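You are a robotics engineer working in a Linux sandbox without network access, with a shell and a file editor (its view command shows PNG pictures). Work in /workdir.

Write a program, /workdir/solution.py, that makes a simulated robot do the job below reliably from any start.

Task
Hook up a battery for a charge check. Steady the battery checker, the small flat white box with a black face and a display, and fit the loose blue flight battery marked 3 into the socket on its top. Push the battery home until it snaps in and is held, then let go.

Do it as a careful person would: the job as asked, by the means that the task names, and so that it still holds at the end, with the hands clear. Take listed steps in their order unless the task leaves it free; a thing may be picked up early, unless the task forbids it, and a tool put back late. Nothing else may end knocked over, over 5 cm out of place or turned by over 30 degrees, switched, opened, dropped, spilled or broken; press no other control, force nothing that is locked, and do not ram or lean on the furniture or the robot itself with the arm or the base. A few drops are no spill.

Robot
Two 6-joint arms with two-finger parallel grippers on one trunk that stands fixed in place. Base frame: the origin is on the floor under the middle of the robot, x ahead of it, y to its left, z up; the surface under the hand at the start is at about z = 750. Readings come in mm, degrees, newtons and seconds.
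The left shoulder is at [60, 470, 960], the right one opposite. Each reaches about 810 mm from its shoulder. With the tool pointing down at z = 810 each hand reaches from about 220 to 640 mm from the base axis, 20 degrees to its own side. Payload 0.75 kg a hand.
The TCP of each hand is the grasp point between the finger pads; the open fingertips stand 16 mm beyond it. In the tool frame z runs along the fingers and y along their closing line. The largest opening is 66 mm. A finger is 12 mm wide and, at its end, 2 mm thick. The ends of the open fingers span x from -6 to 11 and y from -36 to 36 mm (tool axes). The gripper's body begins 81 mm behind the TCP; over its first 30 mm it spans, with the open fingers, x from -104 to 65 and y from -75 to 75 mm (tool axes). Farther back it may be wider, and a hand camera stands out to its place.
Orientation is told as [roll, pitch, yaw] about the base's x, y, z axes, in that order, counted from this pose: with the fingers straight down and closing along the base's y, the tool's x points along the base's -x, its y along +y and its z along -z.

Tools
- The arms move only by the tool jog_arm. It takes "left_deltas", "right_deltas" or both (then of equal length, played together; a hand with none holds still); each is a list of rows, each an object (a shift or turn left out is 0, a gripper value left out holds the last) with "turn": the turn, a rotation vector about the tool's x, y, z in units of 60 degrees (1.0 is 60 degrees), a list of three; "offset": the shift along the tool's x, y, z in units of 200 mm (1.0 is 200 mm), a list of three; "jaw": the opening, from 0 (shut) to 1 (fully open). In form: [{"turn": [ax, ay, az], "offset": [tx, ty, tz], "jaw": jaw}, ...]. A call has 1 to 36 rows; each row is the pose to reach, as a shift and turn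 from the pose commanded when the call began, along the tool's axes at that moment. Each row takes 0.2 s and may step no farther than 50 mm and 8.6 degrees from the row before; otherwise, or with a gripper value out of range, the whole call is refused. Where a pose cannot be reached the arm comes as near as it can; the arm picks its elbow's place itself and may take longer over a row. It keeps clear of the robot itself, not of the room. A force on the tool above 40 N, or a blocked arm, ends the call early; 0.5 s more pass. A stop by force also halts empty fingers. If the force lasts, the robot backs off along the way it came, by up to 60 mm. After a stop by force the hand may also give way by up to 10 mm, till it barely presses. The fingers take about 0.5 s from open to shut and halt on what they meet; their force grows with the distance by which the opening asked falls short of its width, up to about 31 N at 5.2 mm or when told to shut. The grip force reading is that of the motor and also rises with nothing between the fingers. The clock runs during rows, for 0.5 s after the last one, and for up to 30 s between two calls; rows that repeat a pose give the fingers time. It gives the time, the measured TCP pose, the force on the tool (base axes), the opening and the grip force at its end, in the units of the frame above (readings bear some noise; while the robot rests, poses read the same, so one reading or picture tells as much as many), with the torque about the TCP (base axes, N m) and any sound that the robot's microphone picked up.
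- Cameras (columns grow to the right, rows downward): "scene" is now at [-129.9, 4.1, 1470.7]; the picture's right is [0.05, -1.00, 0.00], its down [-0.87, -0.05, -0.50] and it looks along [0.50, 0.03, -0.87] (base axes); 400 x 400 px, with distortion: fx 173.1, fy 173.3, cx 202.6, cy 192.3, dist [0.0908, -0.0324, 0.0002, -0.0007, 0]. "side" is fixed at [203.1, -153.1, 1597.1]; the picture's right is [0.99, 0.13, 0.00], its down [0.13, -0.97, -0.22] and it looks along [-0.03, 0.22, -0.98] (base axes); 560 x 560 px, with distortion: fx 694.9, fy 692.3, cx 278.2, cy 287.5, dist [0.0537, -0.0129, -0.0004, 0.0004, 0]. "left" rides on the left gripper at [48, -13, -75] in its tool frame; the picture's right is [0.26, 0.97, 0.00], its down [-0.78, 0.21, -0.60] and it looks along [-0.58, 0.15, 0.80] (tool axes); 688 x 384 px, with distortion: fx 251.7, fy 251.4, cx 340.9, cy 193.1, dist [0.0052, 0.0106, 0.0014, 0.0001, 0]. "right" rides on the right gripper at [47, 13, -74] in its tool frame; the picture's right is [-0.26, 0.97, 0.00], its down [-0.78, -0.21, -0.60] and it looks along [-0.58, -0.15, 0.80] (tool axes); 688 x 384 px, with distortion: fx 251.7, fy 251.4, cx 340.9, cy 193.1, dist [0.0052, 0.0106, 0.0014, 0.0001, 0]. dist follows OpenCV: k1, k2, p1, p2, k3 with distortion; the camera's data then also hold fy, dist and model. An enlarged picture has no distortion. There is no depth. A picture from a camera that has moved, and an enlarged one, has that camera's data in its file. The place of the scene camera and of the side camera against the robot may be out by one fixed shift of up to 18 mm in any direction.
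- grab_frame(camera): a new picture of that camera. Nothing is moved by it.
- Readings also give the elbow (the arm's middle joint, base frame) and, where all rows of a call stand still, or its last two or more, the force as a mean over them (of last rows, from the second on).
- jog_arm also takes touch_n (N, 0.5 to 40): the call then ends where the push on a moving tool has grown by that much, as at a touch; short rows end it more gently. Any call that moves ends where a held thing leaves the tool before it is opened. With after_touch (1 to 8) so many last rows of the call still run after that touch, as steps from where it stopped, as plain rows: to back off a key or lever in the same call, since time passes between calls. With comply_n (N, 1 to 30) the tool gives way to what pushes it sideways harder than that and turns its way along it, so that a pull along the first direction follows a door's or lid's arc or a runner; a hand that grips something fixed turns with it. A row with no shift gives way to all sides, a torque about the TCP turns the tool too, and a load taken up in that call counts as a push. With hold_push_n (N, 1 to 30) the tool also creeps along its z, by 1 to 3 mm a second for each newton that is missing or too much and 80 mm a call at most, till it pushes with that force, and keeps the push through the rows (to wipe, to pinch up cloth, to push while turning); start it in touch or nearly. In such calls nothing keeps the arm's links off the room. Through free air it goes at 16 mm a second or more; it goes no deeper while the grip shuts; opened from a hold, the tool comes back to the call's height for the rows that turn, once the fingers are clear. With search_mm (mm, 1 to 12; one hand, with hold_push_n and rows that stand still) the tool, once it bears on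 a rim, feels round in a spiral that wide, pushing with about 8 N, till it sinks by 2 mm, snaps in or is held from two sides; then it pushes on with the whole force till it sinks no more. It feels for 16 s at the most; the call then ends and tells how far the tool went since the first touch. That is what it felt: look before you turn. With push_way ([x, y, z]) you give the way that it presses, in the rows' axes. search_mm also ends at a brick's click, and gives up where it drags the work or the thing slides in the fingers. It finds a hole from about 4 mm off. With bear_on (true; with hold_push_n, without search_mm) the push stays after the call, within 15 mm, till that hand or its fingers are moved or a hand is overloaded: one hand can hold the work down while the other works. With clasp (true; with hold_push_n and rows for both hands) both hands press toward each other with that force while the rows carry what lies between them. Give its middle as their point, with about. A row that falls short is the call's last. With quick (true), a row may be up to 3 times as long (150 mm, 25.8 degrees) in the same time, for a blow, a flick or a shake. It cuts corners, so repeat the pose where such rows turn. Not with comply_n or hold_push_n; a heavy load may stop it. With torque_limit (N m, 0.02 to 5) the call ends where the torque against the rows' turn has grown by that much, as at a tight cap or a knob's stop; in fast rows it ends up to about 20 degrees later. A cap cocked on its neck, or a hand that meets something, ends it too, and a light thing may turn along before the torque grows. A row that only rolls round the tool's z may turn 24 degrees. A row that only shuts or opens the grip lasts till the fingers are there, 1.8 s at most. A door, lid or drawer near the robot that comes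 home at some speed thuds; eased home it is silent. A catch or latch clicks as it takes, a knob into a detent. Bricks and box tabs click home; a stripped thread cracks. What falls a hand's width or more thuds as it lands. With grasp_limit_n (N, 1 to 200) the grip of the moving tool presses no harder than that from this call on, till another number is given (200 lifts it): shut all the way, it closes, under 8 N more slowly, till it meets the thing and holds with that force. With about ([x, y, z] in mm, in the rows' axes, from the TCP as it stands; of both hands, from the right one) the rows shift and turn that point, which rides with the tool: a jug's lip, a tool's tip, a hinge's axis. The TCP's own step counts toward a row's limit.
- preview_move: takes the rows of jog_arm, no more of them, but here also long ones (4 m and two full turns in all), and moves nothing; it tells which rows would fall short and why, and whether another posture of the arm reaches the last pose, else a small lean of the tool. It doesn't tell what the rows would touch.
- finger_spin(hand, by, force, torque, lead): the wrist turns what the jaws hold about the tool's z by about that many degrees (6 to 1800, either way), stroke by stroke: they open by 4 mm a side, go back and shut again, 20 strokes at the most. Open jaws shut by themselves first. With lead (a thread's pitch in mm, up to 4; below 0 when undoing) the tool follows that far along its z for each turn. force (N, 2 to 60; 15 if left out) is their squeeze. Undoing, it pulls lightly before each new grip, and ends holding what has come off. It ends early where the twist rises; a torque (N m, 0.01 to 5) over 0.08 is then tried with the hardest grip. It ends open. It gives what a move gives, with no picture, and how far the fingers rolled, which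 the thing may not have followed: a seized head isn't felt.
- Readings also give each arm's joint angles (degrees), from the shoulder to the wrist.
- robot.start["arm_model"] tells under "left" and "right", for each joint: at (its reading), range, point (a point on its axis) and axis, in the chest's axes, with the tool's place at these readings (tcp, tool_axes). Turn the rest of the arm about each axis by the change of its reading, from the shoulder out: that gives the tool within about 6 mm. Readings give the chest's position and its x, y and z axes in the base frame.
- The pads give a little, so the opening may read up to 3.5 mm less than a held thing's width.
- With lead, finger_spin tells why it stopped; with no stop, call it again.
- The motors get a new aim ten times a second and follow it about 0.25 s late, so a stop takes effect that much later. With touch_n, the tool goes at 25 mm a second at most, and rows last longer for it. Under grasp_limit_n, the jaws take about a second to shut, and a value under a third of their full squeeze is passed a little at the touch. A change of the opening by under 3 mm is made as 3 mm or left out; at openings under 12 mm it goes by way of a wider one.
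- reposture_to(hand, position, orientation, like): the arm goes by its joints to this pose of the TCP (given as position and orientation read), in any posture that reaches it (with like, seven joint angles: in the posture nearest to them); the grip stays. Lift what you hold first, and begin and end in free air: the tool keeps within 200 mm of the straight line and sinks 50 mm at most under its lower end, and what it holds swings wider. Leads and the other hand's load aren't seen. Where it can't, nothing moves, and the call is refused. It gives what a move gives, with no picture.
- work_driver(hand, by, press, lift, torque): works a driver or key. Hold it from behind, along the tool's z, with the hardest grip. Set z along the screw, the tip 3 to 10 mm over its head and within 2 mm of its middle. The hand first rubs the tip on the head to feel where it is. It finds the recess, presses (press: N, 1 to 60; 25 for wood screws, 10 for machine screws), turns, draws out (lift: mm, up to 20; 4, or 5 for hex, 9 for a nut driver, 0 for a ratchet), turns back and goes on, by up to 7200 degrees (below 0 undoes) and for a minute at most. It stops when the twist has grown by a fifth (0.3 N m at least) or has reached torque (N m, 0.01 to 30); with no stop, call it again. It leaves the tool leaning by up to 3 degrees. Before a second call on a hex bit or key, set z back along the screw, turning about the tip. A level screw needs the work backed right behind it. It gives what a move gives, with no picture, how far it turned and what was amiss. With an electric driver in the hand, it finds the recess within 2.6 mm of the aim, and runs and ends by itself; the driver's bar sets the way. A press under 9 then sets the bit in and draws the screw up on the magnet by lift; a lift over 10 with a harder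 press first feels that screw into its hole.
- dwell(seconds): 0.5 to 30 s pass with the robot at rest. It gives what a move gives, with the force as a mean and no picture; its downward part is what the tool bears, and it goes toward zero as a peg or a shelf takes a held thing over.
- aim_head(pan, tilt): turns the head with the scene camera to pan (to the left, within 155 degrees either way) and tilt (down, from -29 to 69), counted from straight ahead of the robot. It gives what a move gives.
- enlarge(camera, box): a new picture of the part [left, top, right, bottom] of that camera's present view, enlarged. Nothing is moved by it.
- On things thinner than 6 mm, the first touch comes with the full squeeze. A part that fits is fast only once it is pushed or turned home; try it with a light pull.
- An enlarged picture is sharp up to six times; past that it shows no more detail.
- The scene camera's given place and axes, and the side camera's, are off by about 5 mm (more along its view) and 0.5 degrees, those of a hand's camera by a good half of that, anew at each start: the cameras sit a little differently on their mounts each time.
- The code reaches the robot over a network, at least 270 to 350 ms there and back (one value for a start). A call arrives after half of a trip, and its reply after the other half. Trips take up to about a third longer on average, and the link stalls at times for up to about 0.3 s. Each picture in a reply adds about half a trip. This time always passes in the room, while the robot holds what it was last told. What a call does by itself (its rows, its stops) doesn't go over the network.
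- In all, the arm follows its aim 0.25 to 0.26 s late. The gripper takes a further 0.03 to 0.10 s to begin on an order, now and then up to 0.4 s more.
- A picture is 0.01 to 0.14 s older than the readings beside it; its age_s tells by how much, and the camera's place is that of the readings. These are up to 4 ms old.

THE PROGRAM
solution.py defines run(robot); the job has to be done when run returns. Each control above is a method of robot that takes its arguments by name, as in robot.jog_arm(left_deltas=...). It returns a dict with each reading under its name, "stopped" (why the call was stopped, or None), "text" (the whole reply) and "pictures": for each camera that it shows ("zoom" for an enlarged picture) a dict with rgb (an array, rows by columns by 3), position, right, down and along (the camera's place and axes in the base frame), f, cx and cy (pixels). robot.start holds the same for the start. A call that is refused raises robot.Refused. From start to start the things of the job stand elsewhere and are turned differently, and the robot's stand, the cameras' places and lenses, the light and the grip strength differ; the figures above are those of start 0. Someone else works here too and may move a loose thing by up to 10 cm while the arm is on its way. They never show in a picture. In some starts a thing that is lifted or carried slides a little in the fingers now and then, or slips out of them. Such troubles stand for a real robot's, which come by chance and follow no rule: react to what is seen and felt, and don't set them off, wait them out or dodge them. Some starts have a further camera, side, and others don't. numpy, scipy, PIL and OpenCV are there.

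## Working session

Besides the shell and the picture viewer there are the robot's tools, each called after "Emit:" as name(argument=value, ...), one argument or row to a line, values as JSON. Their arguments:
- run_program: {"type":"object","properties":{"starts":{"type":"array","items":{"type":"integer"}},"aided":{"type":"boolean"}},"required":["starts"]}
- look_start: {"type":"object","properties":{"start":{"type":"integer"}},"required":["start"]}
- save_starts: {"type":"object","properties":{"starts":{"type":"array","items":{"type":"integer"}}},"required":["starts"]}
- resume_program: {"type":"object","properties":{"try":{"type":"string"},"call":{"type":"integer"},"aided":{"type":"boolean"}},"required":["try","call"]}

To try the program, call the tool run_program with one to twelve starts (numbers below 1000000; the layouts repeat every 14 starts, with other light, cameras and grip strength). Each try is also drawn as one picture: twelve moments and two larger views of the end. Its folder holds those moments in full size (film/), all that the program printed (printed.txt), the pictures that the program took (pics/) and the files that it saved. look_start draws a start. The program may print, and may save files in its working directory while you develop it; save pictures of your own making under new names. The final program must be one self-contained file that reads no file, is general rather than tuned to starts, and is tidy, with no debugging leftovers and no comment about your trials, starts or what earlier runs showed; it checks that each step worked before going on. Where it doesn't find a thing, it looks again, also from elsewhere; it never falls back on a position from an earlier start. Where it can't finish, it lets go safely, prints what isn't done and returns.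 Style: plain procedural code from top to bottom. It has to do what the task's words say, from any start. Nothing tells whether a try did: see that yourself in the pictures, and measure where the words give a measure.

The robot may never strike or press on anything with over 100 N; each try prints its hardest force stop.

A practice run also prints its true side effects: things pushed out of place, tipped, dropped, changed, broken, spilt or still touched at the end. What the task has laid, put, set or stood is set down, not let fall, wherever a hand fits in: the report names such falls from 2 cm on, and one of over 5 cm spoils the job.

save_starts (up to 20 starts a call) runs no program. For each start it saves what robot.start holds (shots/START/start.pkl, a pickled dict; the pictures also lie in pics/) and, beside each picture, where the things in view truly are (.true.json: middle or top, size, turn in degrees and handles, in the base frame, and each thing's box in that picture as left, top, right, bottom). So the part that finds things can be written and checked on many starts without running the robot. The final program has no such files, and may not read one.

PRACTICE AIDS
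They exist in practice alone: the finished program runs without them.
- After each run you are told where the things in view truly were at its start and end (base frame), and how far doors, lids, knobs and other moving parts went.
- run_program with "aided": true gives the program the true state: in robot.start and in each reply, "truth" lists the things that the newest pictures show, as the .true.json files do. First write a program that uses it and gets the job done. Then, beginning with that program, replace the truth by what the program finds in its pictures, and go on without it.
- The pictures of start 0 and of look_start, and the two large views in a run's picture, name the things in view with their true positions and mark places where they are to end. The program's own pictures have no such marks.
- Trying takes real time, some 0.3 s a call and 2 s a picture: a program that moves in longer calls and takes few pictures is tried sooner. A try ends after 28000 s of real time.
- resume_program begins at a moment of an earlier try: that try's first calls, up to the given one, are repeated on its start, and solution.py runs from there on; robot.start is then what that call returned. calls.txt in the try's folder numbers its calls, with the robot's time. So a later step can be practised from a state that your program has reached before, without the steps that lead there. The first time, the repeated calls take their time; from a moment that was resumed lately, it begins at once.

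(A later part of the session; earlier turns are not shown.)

```bash
cd /workdir; wc -l dev/n/*; cat dev/n/0_head.py dev/n/1_see.py
```

```text
  102 dev/n/0_head.py
  197 dev/n/1_see.py
  181 dev/n/2_arm.py
  304 dev/n/3_move.py
  284 dev/n/4_steps.py
   14 dev/n/drop.py
   99 dev/n/hooks.py
    9 dev/n/resume.py
   29 dev/n/x1.py
   27 dev/n/x2.py
   22 dev/n/x3.py
   31 dev/n/x4.py
    9 dev/n/x5.py
   12 dev/n/x6.py
    5 dev/n/x7.py
    7 dev/n/x8.py
 1332 total
"""Steadies the battery checker with one hand and fits flight battery 3 into its socket with the other.

Poses are 4 x 4 matrices in millimetres. In the checker's frame the socket lies toward +x and its end wall
toward +y; in the battery's frame the connector points along +y. The arms are soft and read their own
pose only roughly, so every fine move is steered by the camera of the hand that makes it.
"""
from contextlib import suppress

import cv2
import numpy as np
from scipy.spatial.distance import cdist
from scipy.spatial.transform import Rotation

HANDS = ("left", "right")
UP = np.array([0.0, 0.0, 1.0])
DOWN = np.diag([-1.0, 1.0, -1.0])
TIP = np.array([5.0, 0.0, 16.0])
TIP_HALF_WIDTH = 6.0
TIP_CLEARANCE = 1.5
GAPE, WIDEST = 40.0, 66.0

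TABLE_Z = 750.0
DECK_EDGE, DECK_TOP = 180.0, 835.0
FACE_Z = 20.0
SOCKET_X, SEAT_Y = 28.0, -2.0
CARRY_HEIGHT = 45.0

# Prints are flat rectangles (low, high, height, corner, brighter side, layer);
# blocks are rounded boxes (low, high, radius, layer). Layer 0 is brightness and layer 1 is blueness.
CHECKER = {
    "name": "checker", "top": FACE_Z, "radius": 66.0, "grid": 0.6, "least": 0.55, "box": ((-47.5, -35, 0), (47.5, 35, 29)),
    "prints": [((-43.4, -30.9), (43.4, 30.9), FACE_Z, 4.0, -1, 0),
               ((-40.0, -1.0), (6.1, 19.0), FACE_Z + 0.3, 0.8, 1, 0)],
    "blocks": [((-47.5, -35.0, 0.0), (47.5, 35.0, FACE_Z), 4.5, 0),
               ((13.7, 8.0, FACE_Z - 1), (16.7, 22.0, FACE_Z + 4), 1.3, 0),
               ((39.3, 8.0, FACE_Z - 1), (42.3, 22.0, FACE_Z + 4), 1.3, 0),
               ((13.0, 23.0, FACE_Z - 1), (43.0, 28.0, FACE_Z + 9), 1.3, 0)],
}
BATTERY = {
    "name": "battery", "top": 9.0, "radius": 27.0, "grid": 1.2, "least": 0.42, "box": ((-10, -23, 0), (10, 23, 9)),
    "prints": [((-2.35, -19.6), (8.15, 19.6), 9.1, 0.8, 1, 0)],
    "blocks": [((-9.7, -22.5, 0.0), (9.7, 22.5, 9.0), 1.2, 1)],
}
OVERTURNED = dict(BATTERY, prints=[])
ON_EDGE = dict(OVERTURNED, top=19.4, box=((-5, -23, 0), (5, 23, 20)), blocks=[((-4.5, -22.5, 0.0), (4.5, 22.5, 19.4), 1.2, 1)])


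class Setback(Exception):
    """A step did not work out, so the hands have to draw back and begin again."""


# Poses

def frame(rotation=None, position=(0, 0, 0)):
    pose = np.eye(4)
    pose[:3, 3] = position
    if rotation is not None:
        pose[:3, :3] = rotation
    return pose


def turned(x=0.0, y=0.0, z=0.0):
    return Rotation.from_euler("xyz", [x, y, z], degrees=True).as_matrix()


def inverse(pose):
    return np.linalg.inv(pose)


def carried(pose, points):
    return np.asarray(points, float) @ pose[:3, :3].T + pose[:3, 3]


def raised(pose, height):
    return frame(None, UP * height) @ pose


def rotvec(rotation):
    return Rotation.from_matrix(rotation).as_rotvec(degrees=True)


def heading(pose):
    return np.degrees(np.arctan2(pose[1, 0], pose[0, 0]))


def gap(a, b):
    return np.linalg.norm(a[:3, 3] - b[:3, 3]), np.linalg.norm(rotvec(a[:3, :3].T @ b[:3, :3]))


def between(a, b, part):
    turn = Rotation.from_rotvec(rotvec(a[:3, :3].T @ b[:3, :3]) * part, degrees=True).as_matrix()
    return frame(a[:3, :3] @ turn, a[:3, 3] + part * (b[:3, 3] - a[:3, 3]))


def corners(pose, low, high):
    return carried(pose, [(x, y, z) for x in (low[0], high[0]) for y in (low[1], high[1]) for z in (low[2], high[2])])


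def in_socket(y=0.0, z=0.0):
    return frame(None, (SOCKET_X, y, FACE_Z + z))


# Finding the checker and the battery in a picture

def camera_pose(pic):
    axes = Rotation.from_matrix(np.column_stack([pic["right"], pic["down"], pic["along"]]))
    return frame(axes.as_matrix(), pic["position"])


def project(pic, points):
    local = (np.asarray(points, float) - pic["position"]) @ np.column_stack([pic["right"], pic["down"], pic["along"]])
    depth = np.maximum(local[..., 2], 1.0)
    return np.stack([pic["cx"] + pic["f"] * local[..., 0] / depth,
                     pic["cy"] + pic.get("fy", pic["f"]) * local[..., 1] / depth], -1)


def layers(pic):
    rgb = pic["rgb"].astype(np.float32)
    return [rgb[..., 0], 1.5 * np.maximum(0.85 * rgb[..., 2] - rgb[..., 0], 0)]


def sample(image, uv):
    uv = uv.astype(np.float32)
    return cv2.remap(image, uv[..., 0], uv[..., 1], cv2.INTER_LINEAR, borderMode=cv2.BORDER_REPLICATE)


def behind(eye, points, low, high):
    """Which points a box hides from the eye."""
    way = points - eye
    way = np.where(np.abs(way) < 1e-9, 1e-9, way)
    a, b = (np.asarray(low) - eye) / way, (np.asarray(high) - eye) / way
    enter, leave = np.minimum(a, b).max(1), np.maximum(a, b).min(1)
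    return (enter < leave) & (enter < 0.995) & (leave > 0)


def outline(model, eye):
    """Points on the edges that a model shows to the eye, with their directions, brighter sides and layers."""
    unit, lines = np.eye(3), []
    for low, high, z, corner, bright, layer in model["prints"]:
        for along, across in ((0, 1), (1, 0)):
            for side, level in ((1, low[across]), (-1, high[across])):
                start = (low[along] + corner) * unit[along] + level * unit[across] + z * UP
                lines.append((start, along, high[along] - low[along] - 2 * corner, unit[across] * side * bright, layer, None))
    for index, (low, high, radius, layer) in enumerate(model["blocks"]):
        core = np.array([np.add(low, radius), np.subtract(high, radius)])
        for along, b, c in ((0, 1, 2), (1, 2, 0), (2, 0, 1)):
            for i, j in ((0, 0), (0, 1), (1, 0), (1, 1)):
                start, out = core[0].copy(), (2 * i - 1) * unit[b] + (2 * j - 1) * unit[c]
                start[b], start[c] = core[i, b], core[j, c]
                view = eye - start
                if (out[b] * view[b] > 0) != (out[c] * view[c] > 0):
                    normal = view[b] * unit[c] - view[c] * unit[b]
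                    normal *= np.sign(normal @ out) / np.linalg.norm(normal)
                    lines.append((start + radius * normal, along, core[1, along] - core[0, along], -normal, layer, index))
    edges, owners = [], []
    for start, along, length, bright, layer, owner in lines:
        for step in np.linspace(0, length, int(length) + 2):
            edges.append([*(start + step * unit[along]), *unit[along], *bright, layer])
            owners.append(-1 if owner is None else owner)
    edges, owners, shown = np.array(edges), np.array(owners), True
    for index, (low, high, _, _) in enumerate(model["blocks"]):
        shown &= (owners == index) | ~behind(eye, edges[:, :3], low, high)
    edges = edges[shown]
    return edges[:, :3], edges[:, 3:6], edges[:, 6:9], edges[:, 9].astype(int)


def guesses(pic, model, centre, span, headings, count):
    """The best flat placements of a model within span of centre, by matching edge directions in a view from above."""
    grid, radius = model["grid"], model["radius"]
    ticks = np.arange(-span - radius, span + radius, 1 / grid)
    xs, ys = np.meshgrid(centre[0] + ticks, centre[1] + ticks)
    uv = project(pic, np.stack([xs, ys, np.full_like(xs, centre[2] + model["top"])], -1))
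    inside = ((uv > 0) & (uv < np.array(pic["rgb"].shape[1::-1]) - 1)).all(-1)
    pixels = pic["f"] / np.linalg.norm(centre - pic["position"]) / grid
    fields = []
    for image in layers(pic):
        flat = cv2.GaussianBlur(sample(cv2.GaussianBlur(image, (0, 0), 0.4 * pixels + 0.1), uv), (0, 0), 1.1)
        gy, gx = np.gradient(flat)
        fields += [g * inside / (np.hypot(gx, gy) + 6.0) for g in (gx, gy)]
    fields = np.dstack(fields).astype(np.float32)
    size, found = int(2 * radius * grid) + 1, []
    for yaw in headings:
        rotation = turned(z=yaw)
        eye = (pic["position"] - centre) @ rotation
        points, _, bright, layer = outline(model, eye)
        points = eye + (points - eye) * ((model["top"] - eye[2]) / (points[:, 2] - eye[2]))[:, None]
        u, v = np.round(((points @ rotation.T)[:, :2] + radius) * grid).astype(int).clip(0, size - 1).T
        stencil = np.zeros((size, size, 4), np.float32)
        for axis in (0, 1):
            np.add.at(stencil, (v, u, 2 * layer + axis), (bright @ rotation.T)[:, axis] / len(points))
        score = cv2.matchTemplate(fields, stencil, cv2.TM_CCORR)
        for _ in range(2):
            _, best, _, (u, v) = cv2.minMaxLoc(score)
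            found.append((best, yaw, xs[v, u] + radius, ys[v, u] + radius))
            cv2.circle(score, (u, v), int(0.3 * radius * grid), 0, -1)
    poses = []
    for _, yaw, x, y in sorted(found, reverse=True):
        pose = frame(turned(z=yaw), (x, y, centre[2]))
        if len(poses) < count and all(np.any(np.greater(gap(pose, other), (6, 20))) for other in poses):
            poses.append(pose)
    return poses


def edge_offsets(pic, images, model, pose, reach, cover):
    """The model's edge points in view, their normals in the picture and how far the real edges lie along these."""
    eye = carried(inverse(pose), pic["position"])
    points, along, bright, layer = outline(model, eye)
    world = carried(pose, points)
    uv = project(pic, world)
    tangent = project(pic, carried(pose, points + 0.1 * along)) - uv
    tangent /= np.linalg.norm(tangent, axis=1, keepdims=True) + 1e-9
    normal = tangent[:, ::-1] * [1, -1]
    normal *= np.sign(((project(pic, carried(pose, points + 0.1 * bright)) - uv) * normal).sum(1))[:, None]
    seen = ((uv > 3) & (uv < np.array(images[0].shape[::-1]) - 4)).all(1)
    for place, low, high in cover:
        seen &= ~behind(carried(inverse(place), pic["position"]), carried(inverse(place), world), low, high)
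    if seen.sum() < 30:
        return None
    points, uv, tangent, normal, layer = points[seen], uv[seen], tangent[seen], normal[seen], layer[seen]
    scale = pic["f"] / np.linalg.norm(points - eye, axis=1).mean()
    steps = np.linspace(-1, 1, 49) * max(reach * scale, 2.5)
    slope = np.zeros((len(uv), len(steps)), np.float32)
    for index, image in enumerate(images):
        for shift in (-1.5, 0, 1.5):
            line = (uv + shift * tangent)[:, None] + steps[:, None] * normal[:, None]
            rise = sample(image, line + normal[:, None]) - sample(image, line - normal[:, None])
            slope += rise * (layer == index)[:, None] / 3
    inner = slope[:, 1:-1]
    peaks = (inner >= slope[:, :-2]) & (inner > slope[:, 2:]) & (inner > 6)
    merit = peaks * np.sqrt(np.abs(inner)) * (1 - 0.5 * np.abs(steps[1:-1]) / steps[-1])
    best, rows = merit.argmax(1) + 1, np.arange(len(uv))
    before, at, after = (slope[rows, best + k] for k in (-1, 0, 1))
    fine = np.clip((before - after) / np.minimum(2 * (before - 2 * at + after), -1e-6), -0.5, 0.5)
    return points, uv, normal, steps[best] + fine * (steps[1] - steps[0]), peaks.any(1), scale, seen.mean()


def refine(pic, model, guess, play, cover=(), reaches=(5, 3.5, 2.5, 1.5, 1, 0.7, 0.7)):
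    """Fits a model's edges to a picture, within play (mm, degrees) of the guess; gives the pose and the share that fits."""
    images = [cv2.GaussianBlur(image, (0, 0), 0.8) for image in layers(pic)]
    shift, prior = np.zeros(6), 1 / np.square(play)

    def pose_at(change):
        return guess @ frame(Rotation.from_rotvec(change[3:], degrees=True).as_matrix(), change[:3])

    def errors_at(change):
        return ((project(pic, carried(pose_at(change), points)) - uv) * normal).sum(1) - offset

    for reach in reaches:
        measured = edge_offsets(pic, images, model, pose_at(shift), reach, cover)
        if measured is None:
            return guess, 0.0
        points, uv, normal, offset, found, scale, in_view = measured
        errors = errors_at(shift)
        jacobian = np.column_stack([(errors_at(shift + 0.01 * unit) - errors) / 0.01 for unit in np.eye(6)])
        step, width = np.zeros(6), max(0.25 * reach * scale, 0.5)
        for _ in range(6):
            weight = found / (1 + ((errors + jacobian @ step) / width) ** 2) ** 2 / (4 * width) ** 2
            step = -np.linalg.solve(jacobian.T @ (weight[:, None] * jacobian) + np.diag(prior),
                                    jacobian.T @ (weight * errors) + prior * shift)
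        shift += step
    fitting = found & (np.abs(errors_at(shift)) < max(0.35 * scale, 0.8))
    return pose_at(shift), fitting.mean() * min(1.0, in_view / 0.4)


def locate(pic, model, expect, span, cover=(), tilt=3.0):
    """The fit of a model where it is expected, or a clearly better one within span of that."""
    best = refine(pic, model, expect, (8, 8, 8, tilt, tilt, 8), cover)
    to_beat = best[1] + 0.1
    for height in (0, -12, 12):
        if to_beat > 0.85:
            break
        for guess in guesses(pic, model, expect[:3, 3] + height * UP, span, heading(expect) + np.arange(-15, 16, 5), 3):
            fit = refine(pic, model, guess, (8, 8, 8, 3, 3, 8), cover)
            if fit[1] > to_beat:
                best, to_beat = fit, fit[1]
    return best


def blueness(pic, battery, x, z):
    """How blue a line along the battery looks: about 0 on the white label and 0.4 on the bare wrap."""
    uv = project(pic, carried(battery, [(x, y, z) for y in np.linspace(-17, 17, 18)]))
    red, _, blue = sample(pic["rgb"], uv[None])[0].astype(float).T
    return np.mean((blue - red) / (blue + red + 10))


def colours_fit(pic, model, pose):
    """Whether a battery's upper side has its label where the model has it, or is bare where the model is."""
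    band, label = (blueness(pic, pose, side * model["box"][1][0] / 2, model["top"]) for side in (-1, 1))
    return label < min(band - 0.03, 0.2) if model["prints"] else min(band, label) > 0.14


def display_lit(pic, checker):
    """Whether dark figures stand on the checker's pale display, as they do while a battery is connected."""
    ys, xs = np.mgrid[0:18:0.25, -39:5:0.25]
    patch = sample(layers(pic)[0], project(pic, carried(checker, np.stack([xs, ys, np.full_like(xs, FACE_Z)], -1))))
    ground = cv2.morphologyEx(patch, cv2.MORPH_CLOSE, np.ones((21, 21)))
    return np.mean(ground - patch > 0.25 * ground + 12) > 0.085
```

```bash
cd /workdir; cat dev/n/2_arm.py dev/n/3_move.py
```

```text
# The arms' shape and reach

JOINT_LOW = np.array([-150.0, 9.0, 16.0, -175.0, 10.0, -175.0])
JOINT_HIGH = np.array([150.0, 150.0, 160.0, 175.0, 126.0, 175.0])
JOINT_SPARE = np.array([5.0, 2.5, 13.0, 9.0, 9.0, 9.0])


def arm_from(start, hand):
    model = start["arm_model"][hand]
    chest = frame(np.array(start["chest axes"]).T, start["chest position"])
    chain = carried(chest, [model["point"][1], model["point"][3], model["point"][5], model["tcp"]])
    return {"shoulder": chain[0], "links": np.linalg.norm(np.diff(chain, axis=0), axis=1)}


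def joints_for(arm, poses):
    """Waist, shoulder, elbow, forearm roll, wrist bend and tool roll for each of these tool poses."""
    poses = np.reshape(poses, (-1, 4, 4))
    upper, fore, hand = arm["links"]
    x, y, z = (poses[:, :3, 3] - hand * poses[:, :3, 2] - arm["shoulder"]).T
    span = np.clip(np.sqrt(x * x + y * y + z * z), 50, upper + fore - 0.01)
    waist = np.arctan2(y, x)
    rise = np.arctan2(z, np.hypot(x, y)) + np.arccos((span ** 2 + upper ** 2 - fore ** 2) / (2 * span * upper))
    elbow = np.arccos((span ** 2 - upper ** 2 - fore ** 2) / (2 * upper * fore))
    forearm = Rotation.from_euler("ZY", np.c_[waist, elbow - rise])
    wrist = (forearm.inv() * Rotation.from_matrix(poses[:, :3, :3] @ turned(y=-90))).as_euler("XYX")
    return np.degrees(np.c_[waist, rise, elbow, wrist])


def poses_for(arm, joints):
    """The tool poses, and the forearm's directions, at these joint angles."""
    joints = np.reshape(joints, (-1, 6))
    waist, rise, elbow = joints[:, :3].T
    upper = Rotation.from_euler("ZY", np.c_[waist, -rise], degrees=True)
    forearm = Rotation.from_euler("ZY", np.c_[waist, elbow - rise], degrees=True)
    hand = forearm * Rotation.from_euler("XYX", joints[:, 3:], degrees=True)
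    poses = np.tile(np.eye(4), (len(joints), 1, 1))
    poses[:, :3, :3] = hand.as_matrix() @ turned(y=90)
    poses[:, :3, 3] = arm["shoulder"] + sum(link.apply([length, 0, 0])
                                            for link, length in zip((upper, forearm, hand), arm["links"]))
    return poses, forearm.apply([1, 0, 0])


def in_reach(arm, poses, spare=1.0):
    joints = joints_for(arm, poses)
    return ((joints > JOINT_LOW + spare * JOINT_SPARE) & (joints < JOINT_HIGH - spare * JOINT_SPARE)).all(1)


def balls_of(arm, poses, opening):
    """Centres and radii of balls that cover hand and forearm at each pose; the first 16 are the fingers."""
    balls = [(x, side * (opening / 2 + y), z, radius) for side in (-1, 1) for x, y, z, radius in
             ((5, 1, 12, 6), (3, 3, 0, 9), (-5, 7, -16, 11), (7, 7, -16, 11),
              (-11, 12, -36, 15), (11, 12, -36, 15), (-7, 11, -62, 16), (7, 11, -62, 16))]
    balls += [(x, y, -95, 20) for x in (-11, 11) for y in (-60, -36, -12, 12, 36, 60)]
    balls += [(54, -12, -82, 15), (54, 12, -82, 15), (-45, 0, -120, 16), (-84, 0, -122, 31),
              (0, 0, -130, 30), (0, 0, -165, 32)]
    balls, poses = np.array(balls, float), np.reshape(poses, (-1, 4, 4))
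    centres = balls[:, :3] @ poses[:, :3, :3].transpose(0, 2, 1) + poses[:, None, :3, 3]
    wrist = poses[:, :3, 3] - arm["links"][2] * poses[:, :3, 2]
    forearm = poses_for(arm, joints_for(arm, poses))[1]
    centres = np.concatenate([centres] + [(wrist - back * forearm)[:, None] for back in range(0, 201, 50)], 1)
    return centres, np.r_[balls[:, 3], 38, 42, 44, 44, 44]


def room_around(balls):
    """Clearance of each posture from the robot's deck and, but for the fingers, from the bench and its clutter."""
    centres, radii = balls
    x, y, z = np.moveaxis(centres, -1, 0)
    deck = np.hypot(np.maximum(x - DECK_EDGE, 0), np.maximum(z - DECK_TOP, 0)) - radii
    clutter = np.interp(x + radii, (380, 450), (0, 1)) * np.interp(y + radii, (110, 170), (22, 65))
    bench = z - radii - TABLE_Z - clutter
    return np.minimum(deck.min(1), bench[:, 16:].min(1))


def room_beside(checker, balls):
    """Clearance of each posture from the checker."""
    (centres, radii), (low, high) = balls, CHECKER["box"]
    local = carried(inverse(checker), centres)
    return (np.linalg.norm(local - local.clip(low, high), axis=2) - radii).min(1)


def room_between(these, those):
    """Clearance of each of these postures from all of those."""
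    centres, radii = those[0].reshape(-1, 3), np.tile(those[1], len(those[0]))
    return np.min([(cdist(these[0][:, k], centres) - radii).min(1) - radius for k, radius in enumerate(these[1])], 0)


# Planning

# A grip is the hand's turn about the upright and its lean away from its camera's side.
SIDE_GRIPS = [(turn, lean) for lean in (0, -12, 12, -24, 24, -34, 34) for turn in (-90, 90)]
END_GRIPS = [(turn, lean) for lean in (0, -18, 18, 38, -38) for turn in (0, 180)]


def fingertips_at(axes, spot):
    """The tool pose with these axes that has the fingertips over a spot and their lowest corner at its height."""
    return frame(axes, spot + UP * TIP_HALF_WIDTH * abs(axes[2, 0]) - axes @ TIP)


def grip_pose(grip):
    """The tool on the battery, with the fingertips just above its underside."""
    turn, lean = grip
    return fingertips_at(turned(y=lean, z=turn) @ DOWN, (0, -3.0 if turn % 180 else 0, TIP_CLEARANCE))


def gape(grip):
    return GAPE if grip[0] % 180 else WIDEST


def steady_poses():
    """Ways to press the shut fingertips on the checker's face, with space to skid and the camera well above it."""
    way, lean, roll = np.mgrid[0:360:15, 22:55:8, 0:360:20].reshape(3, -1)
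    poses = []
    for axes in Rotation.from_euler("ZYZ", np.c_[way, lean, roll], degrees=True).as_matrix() @ DOWN:
        for spot in ((-34, -21), (-34, 22), (-14, -21), (-14, 22), (1, -23), (0, 23)):
            x, y = spot + 14 * axes[:2, 2]
            if (axes @ (48, 0, -91))[2] > 52 and -39 < x < 7 and abs(y) < 27:
                poses.append(fingertips_at(axes, (*spot, FACE_Z)))
    return np.array(poses)


def room_at(rig, hand, grip, batteries, height, checker=None):
    """Clearance of a hand on its way down to a grip on each of these batteries; below zero where it cannot get there."""
    room = np.inf
    for rise in (0, height):
        poses = np.reshape(raised(batteries, rise) @ grip_pose(grip), (-1, 4, 4))
        joints, balls = joints_for(rig[hand], poses), balls_of(rig[hand], poses, gape(grip))
        spare = (np.minimum(joints - JOINT_LOW, JOINT_HIGH - joints) / JOINT_SPARE).min(1)
        room = np.minimum(room, np.minimum(room_around(balls), 100 * (spare - 1)))
        if checker is not None:
            room = np.minimum(room, room_beside(checker, balls) + 2)
    return room


def grasps_at(rig, battery, grips, checker):
    """The ways (hand, grip) in which the battery can be taken where it lies, the most upright first."""
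    beside = checker if battery[2, 3] < checker[2, 3] + FACE_Z / 2 else None
    return [(hand, grip) for grip in grips for hand in HANDS if room_at(rig, hand, grip, battery, 60, beside)[0] > 0]


def fitting_plans(rig, checker):
    """For each hand and grip on the battery, the other hand's steadying pose that leaves most room."""
    plans, display, poses = [], carried(checker, (-12, 9, FACE_Z)), steady_poses()
    for fit, hold in (HANDS, HANDS[::-1]):
        steady = poses[in_reach(rig[hold], checker @ poses) & in_reach(rig[hold], raised(checker, 60) @ poses, 0.3)]
        if not len(steady):
            continue
        holding = balls_of(rig[hold], checker @ steady, 0)
        own_room = room_around(holding)
        for grip in SIDE_GRIPS:
            tool = checker @ in_socket(SEAT_Y) @ grip_pose(grip)
            fit_room = room_at(rig, fit, grip, checker @ in_socket(SEAT_Y), 30)[0]
            if fit_room < 0:
                continue
            fitting = balls_of(rig[fit], [tool, raised(tool, 35)], GAPE)
            room = np.minimum(room_between(holding, fitting), np.minimum(own_room, fit_room) + 10)
            sight = np.linspace(display, (tool @ rig[fit]["mount"])[:3, 3], 12)
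            view = room_between(holding, (sight[None], np.zeros(len(sight))))
            merit = (np.interp(room, (-50, 22, 40), (-50, 22, 27)) + np.minimum(own_room, 35) / 5 + np.minimum(view, 15) / 2
                     + 3 * steady[:, 2, 0] - abs(grip[1]) / 3)
            for hand, pose in rig["tried"]:
                merit -= 6 * (hand == hold) * (np.einsum("nij,ij->n", steady[:, :3, :3], pose[:3, :3]) > 2.8)
            best = merit.argmax()
            if room[best] > 0:
                plans.append({"fit": fit, "grip": grip, "steady": steady[best], "merit": merit[best], "room": room[best], "view": view[best]})
    return plans


def resting_place(rig, checker, grasps):
    """A free place on the bench at which the battery can be held in each of these ways, given as (hand, grip)."""
    places = np.array([frame(turned(z=yaw), (x, y, TABLE_Z)) for x in range(250, 391, 20)
                       for y in range(-200, 141, 20) for yaw in range(0, 360, 15)])
    outside = np.abs((places[:, :3, 3] - checker[:3, 3]) @ checker[:3, :2]) - CHECKER["box"][1][:2]
    merit = np.minimum(np.linalg.norm(np.maximum(outside, 0), axis=1) - 55, 25)
    for hand, grip in grasps:
        merit = np.minimum(merit, room_at(rig, hand, grip, places, 60, checker))
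    best = (merit - np.abs(places[:, 1, 3]) / 100).argmax()
    if merit[best] < 0:
        raise Setback("there is no place on the bench at which to pass the battery on")
    return places[best]


# Moving the arms

def tool_pose(reply, hand):
    return frame(turned(*reply[hand + "_orientation"]) @ DOWN, reply[hand + "_position"])


def set_up(robot):
    """For each arm: its shape, its commanded pose, how far each joint's command leads it when moving down
    and up, its camera with the error in that camera's depth, and the offset between the places that it reads
    and those that the head sees."""
    rig = {"robot": robot, "reply": robot.start, "head": robot.start["pictures"]["scene"],
           "grasp": None, "fit": "left", "tried": [], "doubted": []}
    for hand in HANDS:
        tool, lens = tool_pose(robot.start, hand), robot.start["pictures"][hand]
        rig[hand] = dict(arm_from(robot.start, hand), aim=tool, lens=lens, mount=inverse(tool) @ camera_pose(lens),
                         lead=np.array([[-0.2, -0.6, -0.3, -0.15, -0.25, -0.25], [0.2, 1.2, 0.3, 0.15, 0.25, 0.25]]),
                         offset=np.zeros(3), depth=0.0, astray=False)
    return rig


def where(rig, hand):
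    return tool_pose(rig["reply"], hand)


def opening(rig, hand):
    return rig["reply"][hand + "_width"]


def push(rig, hand):
    return rig["reply"][hand + "_force"][2]


def other(hand):
    return HANDS[1 - HANDS.index(hand)]


def move(rig, hand, goals, jaw=None, pace=25.0, rest=1, **options):
    """Commands a hand through the goals in straight lines, pace mm a row; jaw is the opening in mm."""
    arm, path = rig[hand], []
    for a, b in zip([arm["aim"]] + goals, goals):
        shift, turn = gap(a, b)
        count = int(max(shift / pace, turn / 7.0)) + 1
        path += [between(a, b, (k + 1) / count) for k in range(count)]
    path += [path[-1]] * rest
    for first in range(0, len(path), 24):
        steps = [inverse(arm["aim"]) @ pose for pose in path[first:first + 24]]
        rows = [{"offset": (step[:3, 3] / 200).tolist(), "turn": (rotvec(step[:3, :3]) / 60).tolist()} for step in steps]
        if jaw is not None:
            rows = [dict(row, jaw=jaw / WIDEST) for row in rows]
        reply = rig["reply"] = rig["robot"].jog_arm(**{hand + "_deltas": rows}, **options)
        arm["aim"] = arm["aim"] @ steps[-1]
        if reply["stopped"] or "out of reach" in reply["text"]:
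            for name in HANDS if reply["stopped"] else [hand]:
                rig[name]["aim"], rig[name]["astray"] = where(rig, name), True
            raise Setback(f"the {hand} arm was held up ({reply['stopped'] or 'out of reach'})")
    return reply


def set_jaw(rig, hand, jaw, **options):
    return move(rig, hand, [rig[hand]["aim"]], jaw, rest=3, **options)


def settle(rig, hand, goal, within=1.0, tries=3):
    """Brings the measured pose onto the goal in a straight line, taking up each joint's friction first."""
    arm = rig[hand]
    if not in_reach(arm, goal, 0.0)[0]:
        raise Setback(f"the {hand} arm cannot reach its place")
    for _ in range(tries):
        shift, turn = gap(where(rig, hand), goal)
        bears_down = arm["aim"][2, 3] + 12 < where(rig, hand)[2, 3] > goal[2, 3]
        if bears_down or (shift < within and turn < 1.5 * within):
            break
        now, aimed, wanted = joints_for(arm, [where(rig, hand), arm["aim"], goal])
        way = np.sign(wanted - now) * (np.abs(wanted - now) > 0.04)
        side = ((way > 0).astype(int), np.arange(6))
        taut = aimed + 0.8 * way * np.maximum(way * (arm["lead"][side] - (aimed - now)), 0)
        aimed = taut + np.abs(way) * (wanted - now)
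        move(rig, hand, list(poses_for(arm, [taut, aimed])[0]), pace=10.0, rest=4)
        reached = joints_for(arm, where(rig, hand))[0]
        slid = way * (reached - now) > 0.1
        arm["lead"][side] += 0.6 * slid * np.clip(aimed - reached - arm["lead"][side], -1, 1)


def swing(arm, start, goal):
    """Poses from start to goal along an even turn of the joints, with the height changing evenly too."""
    first, last = joints_for(arm, [start, goal])
    parts = np.linspace(0, 1, int(np.abs(last - first).max() / 12) + 4)[1:]
    poses = poses_for(arm, first + np.outer(parts, last - first))[0]
    poses[:, 2, 3] = start[2, 3] + parts * (goal[2, 3] - start[2, 3])
    return list(poses)


def room_along(rig, hand, poses):
    """Clearance of a hand at these poses from the other arm, the deck and the bench."""
    moving, still = (balls_of(rig[name], frame(None, -rig[name]["offset"]) @ np.array(places), opening(rig, name))
                     for name, places in ((hand, poses), (other(hand), where(rig, other(hand)))))
    return np.where(in_reach(rig[hand], poses, 0.1), np.minimum(room_between(moving, still), room_around(moving) + 10), -99)


def travel(rig, hand, goal, jaw=None):
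    """Takes a hand to the goal through free air, by a detour where the direct way lacks room."""
    arm, start = rig[hand], rig[hand]["aim"]
    wanted = min(30, room_along(rig, hand, [start, goal]).min() - 3)
    routes = [[goal]]
    top = max(start[2, 3], goal[2, 3])
    climbs = (0,) if holds(rig, hand) else (0, 70)
    stops = [(x, y, top + climb) for climb in climbs for x in (280, 325, 370) for y in range(-300, 301, 50)]
    for stop in sorted(stops, key=lambda at: np.linalg.norm(at - start[:3, 3]) + np.linalg.norm(at - goal[:3, 3])):
        routes.append([frame(start[:3, :3], stop), frame(goal[:3, :3], stop), goal])
    best_room, best_path = -np.inf, None
    for route in routes:
        path = [pose for a, b in zip([start] + route, route) for pose in swing(arm, a, b)]
        room = room_along(rig, hand, path).min()
        if room > best_room:
            best_room, best_path = room, path
        if room >= wanted:
            break
    if best_room < min(wanted, 0):
        raise Setback(f"the {hand} arm has no free way")
    move(rig, hand, best_path, jaw)


def touch_down(rig, hand, contact, steps):
    """Comes down on the pose at which a touch is expected, until the hand has not followed so many small steps."""
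    settle(rig, hand, raised(contact, 8), 0.0, 1)
    if gap(where(rig, hand), raised(contact, 8))[0] > 20:
        rig[hand]["astray"] = True
        raise Setback(f"the {hand} hand does not get down to its place")
    heights = [where(rig, hand)[2, 3]]
    while len(heights) <= steps or heights[-1 - steps] - heights[-1] > 0.8 * steps or push(rig, hand) < 7:
        if heights[-1] < contact[2, 3] - 30 or len(heights) > 35:
            raise Setback(f"the {hand} hand finds nothing under it")
        move(rig, hand, [raised(rig[hand]["aim"], -2.5)])
        heights.append(where(rig, hand)[2, 3])


def relax(rig, hand, left=0.0):
    """Takes away the push that the hand's command makes, all but the left-over millimetres of it."""
    move(rig, hand, [raised(where(rig, hand), 2 - left)], pace=6.0)


def bear_down(rig, hand, start):
    """Presses a little harder, and steers back against any sideways drift from the start pose."""
    now = where(rig, hand)
    back = raised(start, now[2, 3] - start[2, 3]) @ inverse(now)
    return move(rig, hand, [raised(back @ rig[hand]["aim"], -4)], pace=2.0)


def lift(rig, hand, height):
    """Draws a hand straight up, with most care over the first stretch."""
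    start = where(rig, hand)
    for part in sorted({min(height, 12), height}):
        settle(rig, hand, raised(start, part), 3.0, 2)


def holds(rig, hand):
    return rig["grasp"] is not None and rig["grasp"][0] == hand


def park(rig, hand):
    """Takes a hand out to its own side; one that holds the battery stays low and keeps its wrist as it is."""
    arm, y = rig[hand], 280 if hand == "left" else -280
    goal = frame(DOWN, (330, y, 930))
    if holds(rig, hand):
        goals = []
        for x in (315, 335, 355):
            (x0, y0), (x1, y1) = np.array([arm["aim"][:2, 3], (x, y)]) - arm["shoulder"][:2]
            turn = turned(z=np.degrees(np.arctan2(y1, x1) - np.arctan2(y0, x0)))
            goals.append(frame(turn @ arm["aim"][:3, :3], (x, y, arm["aim"][2, 3])))
        goal = goals[np.minimum(room_along(rig, hand, goals), 35).argmax()]
    if gap(where(rig, hand), goal)[0] > 30:
        travel(rig, hand, goal)
    if arm["astray"]:
        here = {name: rig["reply"][f"{hand}_{name}"] for name in ("position", "orientation")}
        with suppress(rig["robot"].Refused):
            reply = rig["robot"].reposture_to(hand=hand, like=rig["reply"][hand + "_joint angles"], **here)
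            arm["aim"], arm["astray"], rig["reply"] = where(rig, hand), False, reply


# Looking

def close_up(rig, camera, points, margin):
    """An enlarged picture that frames these points."""
    lens = rig["head"]
    if camera in HANDS:
        pose = where(rig, camera) @ rig[camera]["mount"]
        lens = dict(rig[camera]["lens"], position=pose[:3, 3], right=pose[:3, 0], down=pose[:3, 1], along=pose[:3, 2])
    size = np.array(lens["rgb"].shape[1::-1])
    uv = project(lens, points).clip(0, size)
    low, high = uv.min(0) - margin, uv.max(0) + margin
    extent = size * np.clip(((high - low) / size).max(), 1 / 6, 1)
    corner = ((low + high - extent) / 2).clip(0, size - extent)
    box = np.round(np.r_[corner, corner + extent]).astype(int).tolist()
    pic = rig["robot"].enlarge(camera=camera, box=box)["pictures"]["zoom"]
    depth = rig[camera]["depth"] if camera in HANDS else 0.0
    return dict(pic, position=pic["position"] + depth * np.array(pic["along"]))


def around(model, pose, span):
    return corners(pose, *(np.array(model["box"]) + np.outer([-1, 1], [span, span, 0])))


def fingers(tool, width):
    """Boxes that stand for the fingers where they hide things from a camera."""
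    pieces = ((10, 5, 8, 17), (11, 9, -4, 8), (12, 14, -16, -4), (15, 19, -28, -16), (18, 25, -40, -28), (25, 30, -62, -40))
    return [(tool, (-wide, y, near), (wide, y + thick, far))
            for wide, thick, near, far in pieces for y in (width / 2, -width / 2 - thick)]


def hand_look(rig, hand, model, expect, span):
    """Where a hand's camera sees the thing, in that hand's own reckoning."""
    cover = fingers(where(rig, hand), opening(rig, hand))
    for reach in (span, span + 25):
        pic = close_up(rig, hand, around(model, expect, reach), 12)
        pose, score = locate(pic, model, expect, reach + 5, cover)
        if score > 0.55:
            return pose
    raise Setback(f"the {hand} camera does not find the {model['name']} where it was")


def look_at_touch(rig, hand, model, expect, contact):
    """Looks at a thing while the fingertips rest at a known height, which shows the error in the camera's depth."""
    seen, along = hand_look(rig, hand, model, expect, 5), (where(rig, hand) @ rig[hand]["mount"])[:3, 2]
    error = (carried(inverse(seen) @ where(rig, hand), TIP)[2] - carried(contact, TIP)[2]) / along[2]
    if abs(rig[hand]["depth"] + error) > 16:
        raise Setback(f"the {hand} hand has come to rest on something else")
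    rig[hand]["depth"] += error
    return frame(None, along * error) @ seen


def socket_look(rig, hand, checker, battery, steadying, span=3, tilt=0.1):
    """The checker and the battery as the fitting hand sees them, and whether the display is lit."""
    cover = fingers(where(rig, hand), opening(rig, hand))
    for reach in (span, span + 25):
        pic = close_up(rig, hand, np.r_[around(CHECKER, checker, reach), around(BATTERY, battery, 3)], 12)
        seen, checker_score = locate(pic, CHECKER, checker, reach + 10,
                                     cover + fingers(checker @ steadying, 0) + [(battery, *BATTERY["box"])], tilt)
        expect = battery if holds(rig, hand) else seen @ inverse(checker) @ battery
        socket = [(seen, np.subtract(low, 0.5), np.add(high, 0.5)) for low, high, _, _ in CHECKER["blocks"][1:]]
        pose, battery_score = locate(pic, BATTERY, expect, 10, cover + socket, min(3 * tilt, 3))
        if min(checker_score, battery_score) > 0.5:
            return seen, pose, display_lit(pic, seen)
    raise Setback(f"the {hand} camera has lost sight of the socket or the battery")


def far_look(rig, camera, model, centre, span):
    """The best fit of a model that lies flat within span of centre, turned any way."""
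    reach = span + model["radius"]
    area = corners(frame(None, centre), (-reach, -reach, 0), (reach, reach, 0))
    area[:, 0] = area[:, 0].clip(DECK_EDGE, None)
    pic = close_up(rig, camera, area, 3)
    deck = [(np.eye(4), (-400, -700, 0), (DECK_EDGE, 700, DECK_TOP))]
    play = (8, 8, 8, 3, 3, 8) if camera in HANDS else (8, 8, 2, 0.5, 0.5, 8)
    fits = [refine(pic, model, guess, play, deck, (5, 3, 2, 1.5))
            for guess in guesses(pic, model, np.array(centre, float), span, range(0, 360, 6), 8)]
    if model is not CHECKER:
        fits = [(pose, score * colours_fit(pic, model, pose)) for pose, score in fits]
    return max(fits, key=lambda fit: fit[1])


def doubted(rig, model, pose):
    """Whether a hand has already gone there and not found the thing lying like that."""
    return any(model is kind and np.hypot(*(pose - place)[:2, 3]) < 25 for kind, place in rig["doubted"])


def survey(rig, camera, models, patches):
    """Searches these patches of the bench and checks each find in a closer picture; gives its pose and model."""
    offset, least = (rig[camera]["offset"], 0.57) if camera in HANDS else (np.zeros(3), models[0]["least"])
    for y in patches:
        found, best = None, least
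        for model in models:
            pose, score = far_look(rig, camera, model, (335, y, TABLE_Z), 140)
            if score > 0.25:
                pose, score = far_look(rig, camera, model, (*pose[:2, 3], TABLE_Z), 15)
            if score > best and (camera in HANDS or not doubted(rig, model, pose)):
                found, best = (frame(turned(z=heading(pose)), (*(pose[:3, 3] - offset)[:2], TABLE_Z)), model), score
                if model["prints"]:
                    break
        if found:
            return found
    return None


def find(rig, *models):
    """Where and how a thing lies: seen from the head, else with the arms out of the way, else from a free hand."""
    found = survey(rig, "scene", models[:1], (0, 250, -250))
    if found is None:
        for hand in HANDS:
            park(rig, hand)
        found = survey(rig, "scene", models, (0, 125, -125, 250, -250))
    for hand, side in zip(HANDS, (1, -1)):
        if found is None and not holds(rig, hand):
            for turn, y in ((140, 80), (0, 40), (90, 220)):
                travel(rig, hand, frame(turned(z=side * turn) @ DOWN, (330, side * y, 920)), jaw=WIDEST)
                found = survey(rig, hand, models, (side * y,))
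                if found:
                    break
            park(rig, hand)
    if found is None:
        rig["doubted"].clear()
        raise Setback(f"the {models[0]['name']} is not to be seen")
    return found
```

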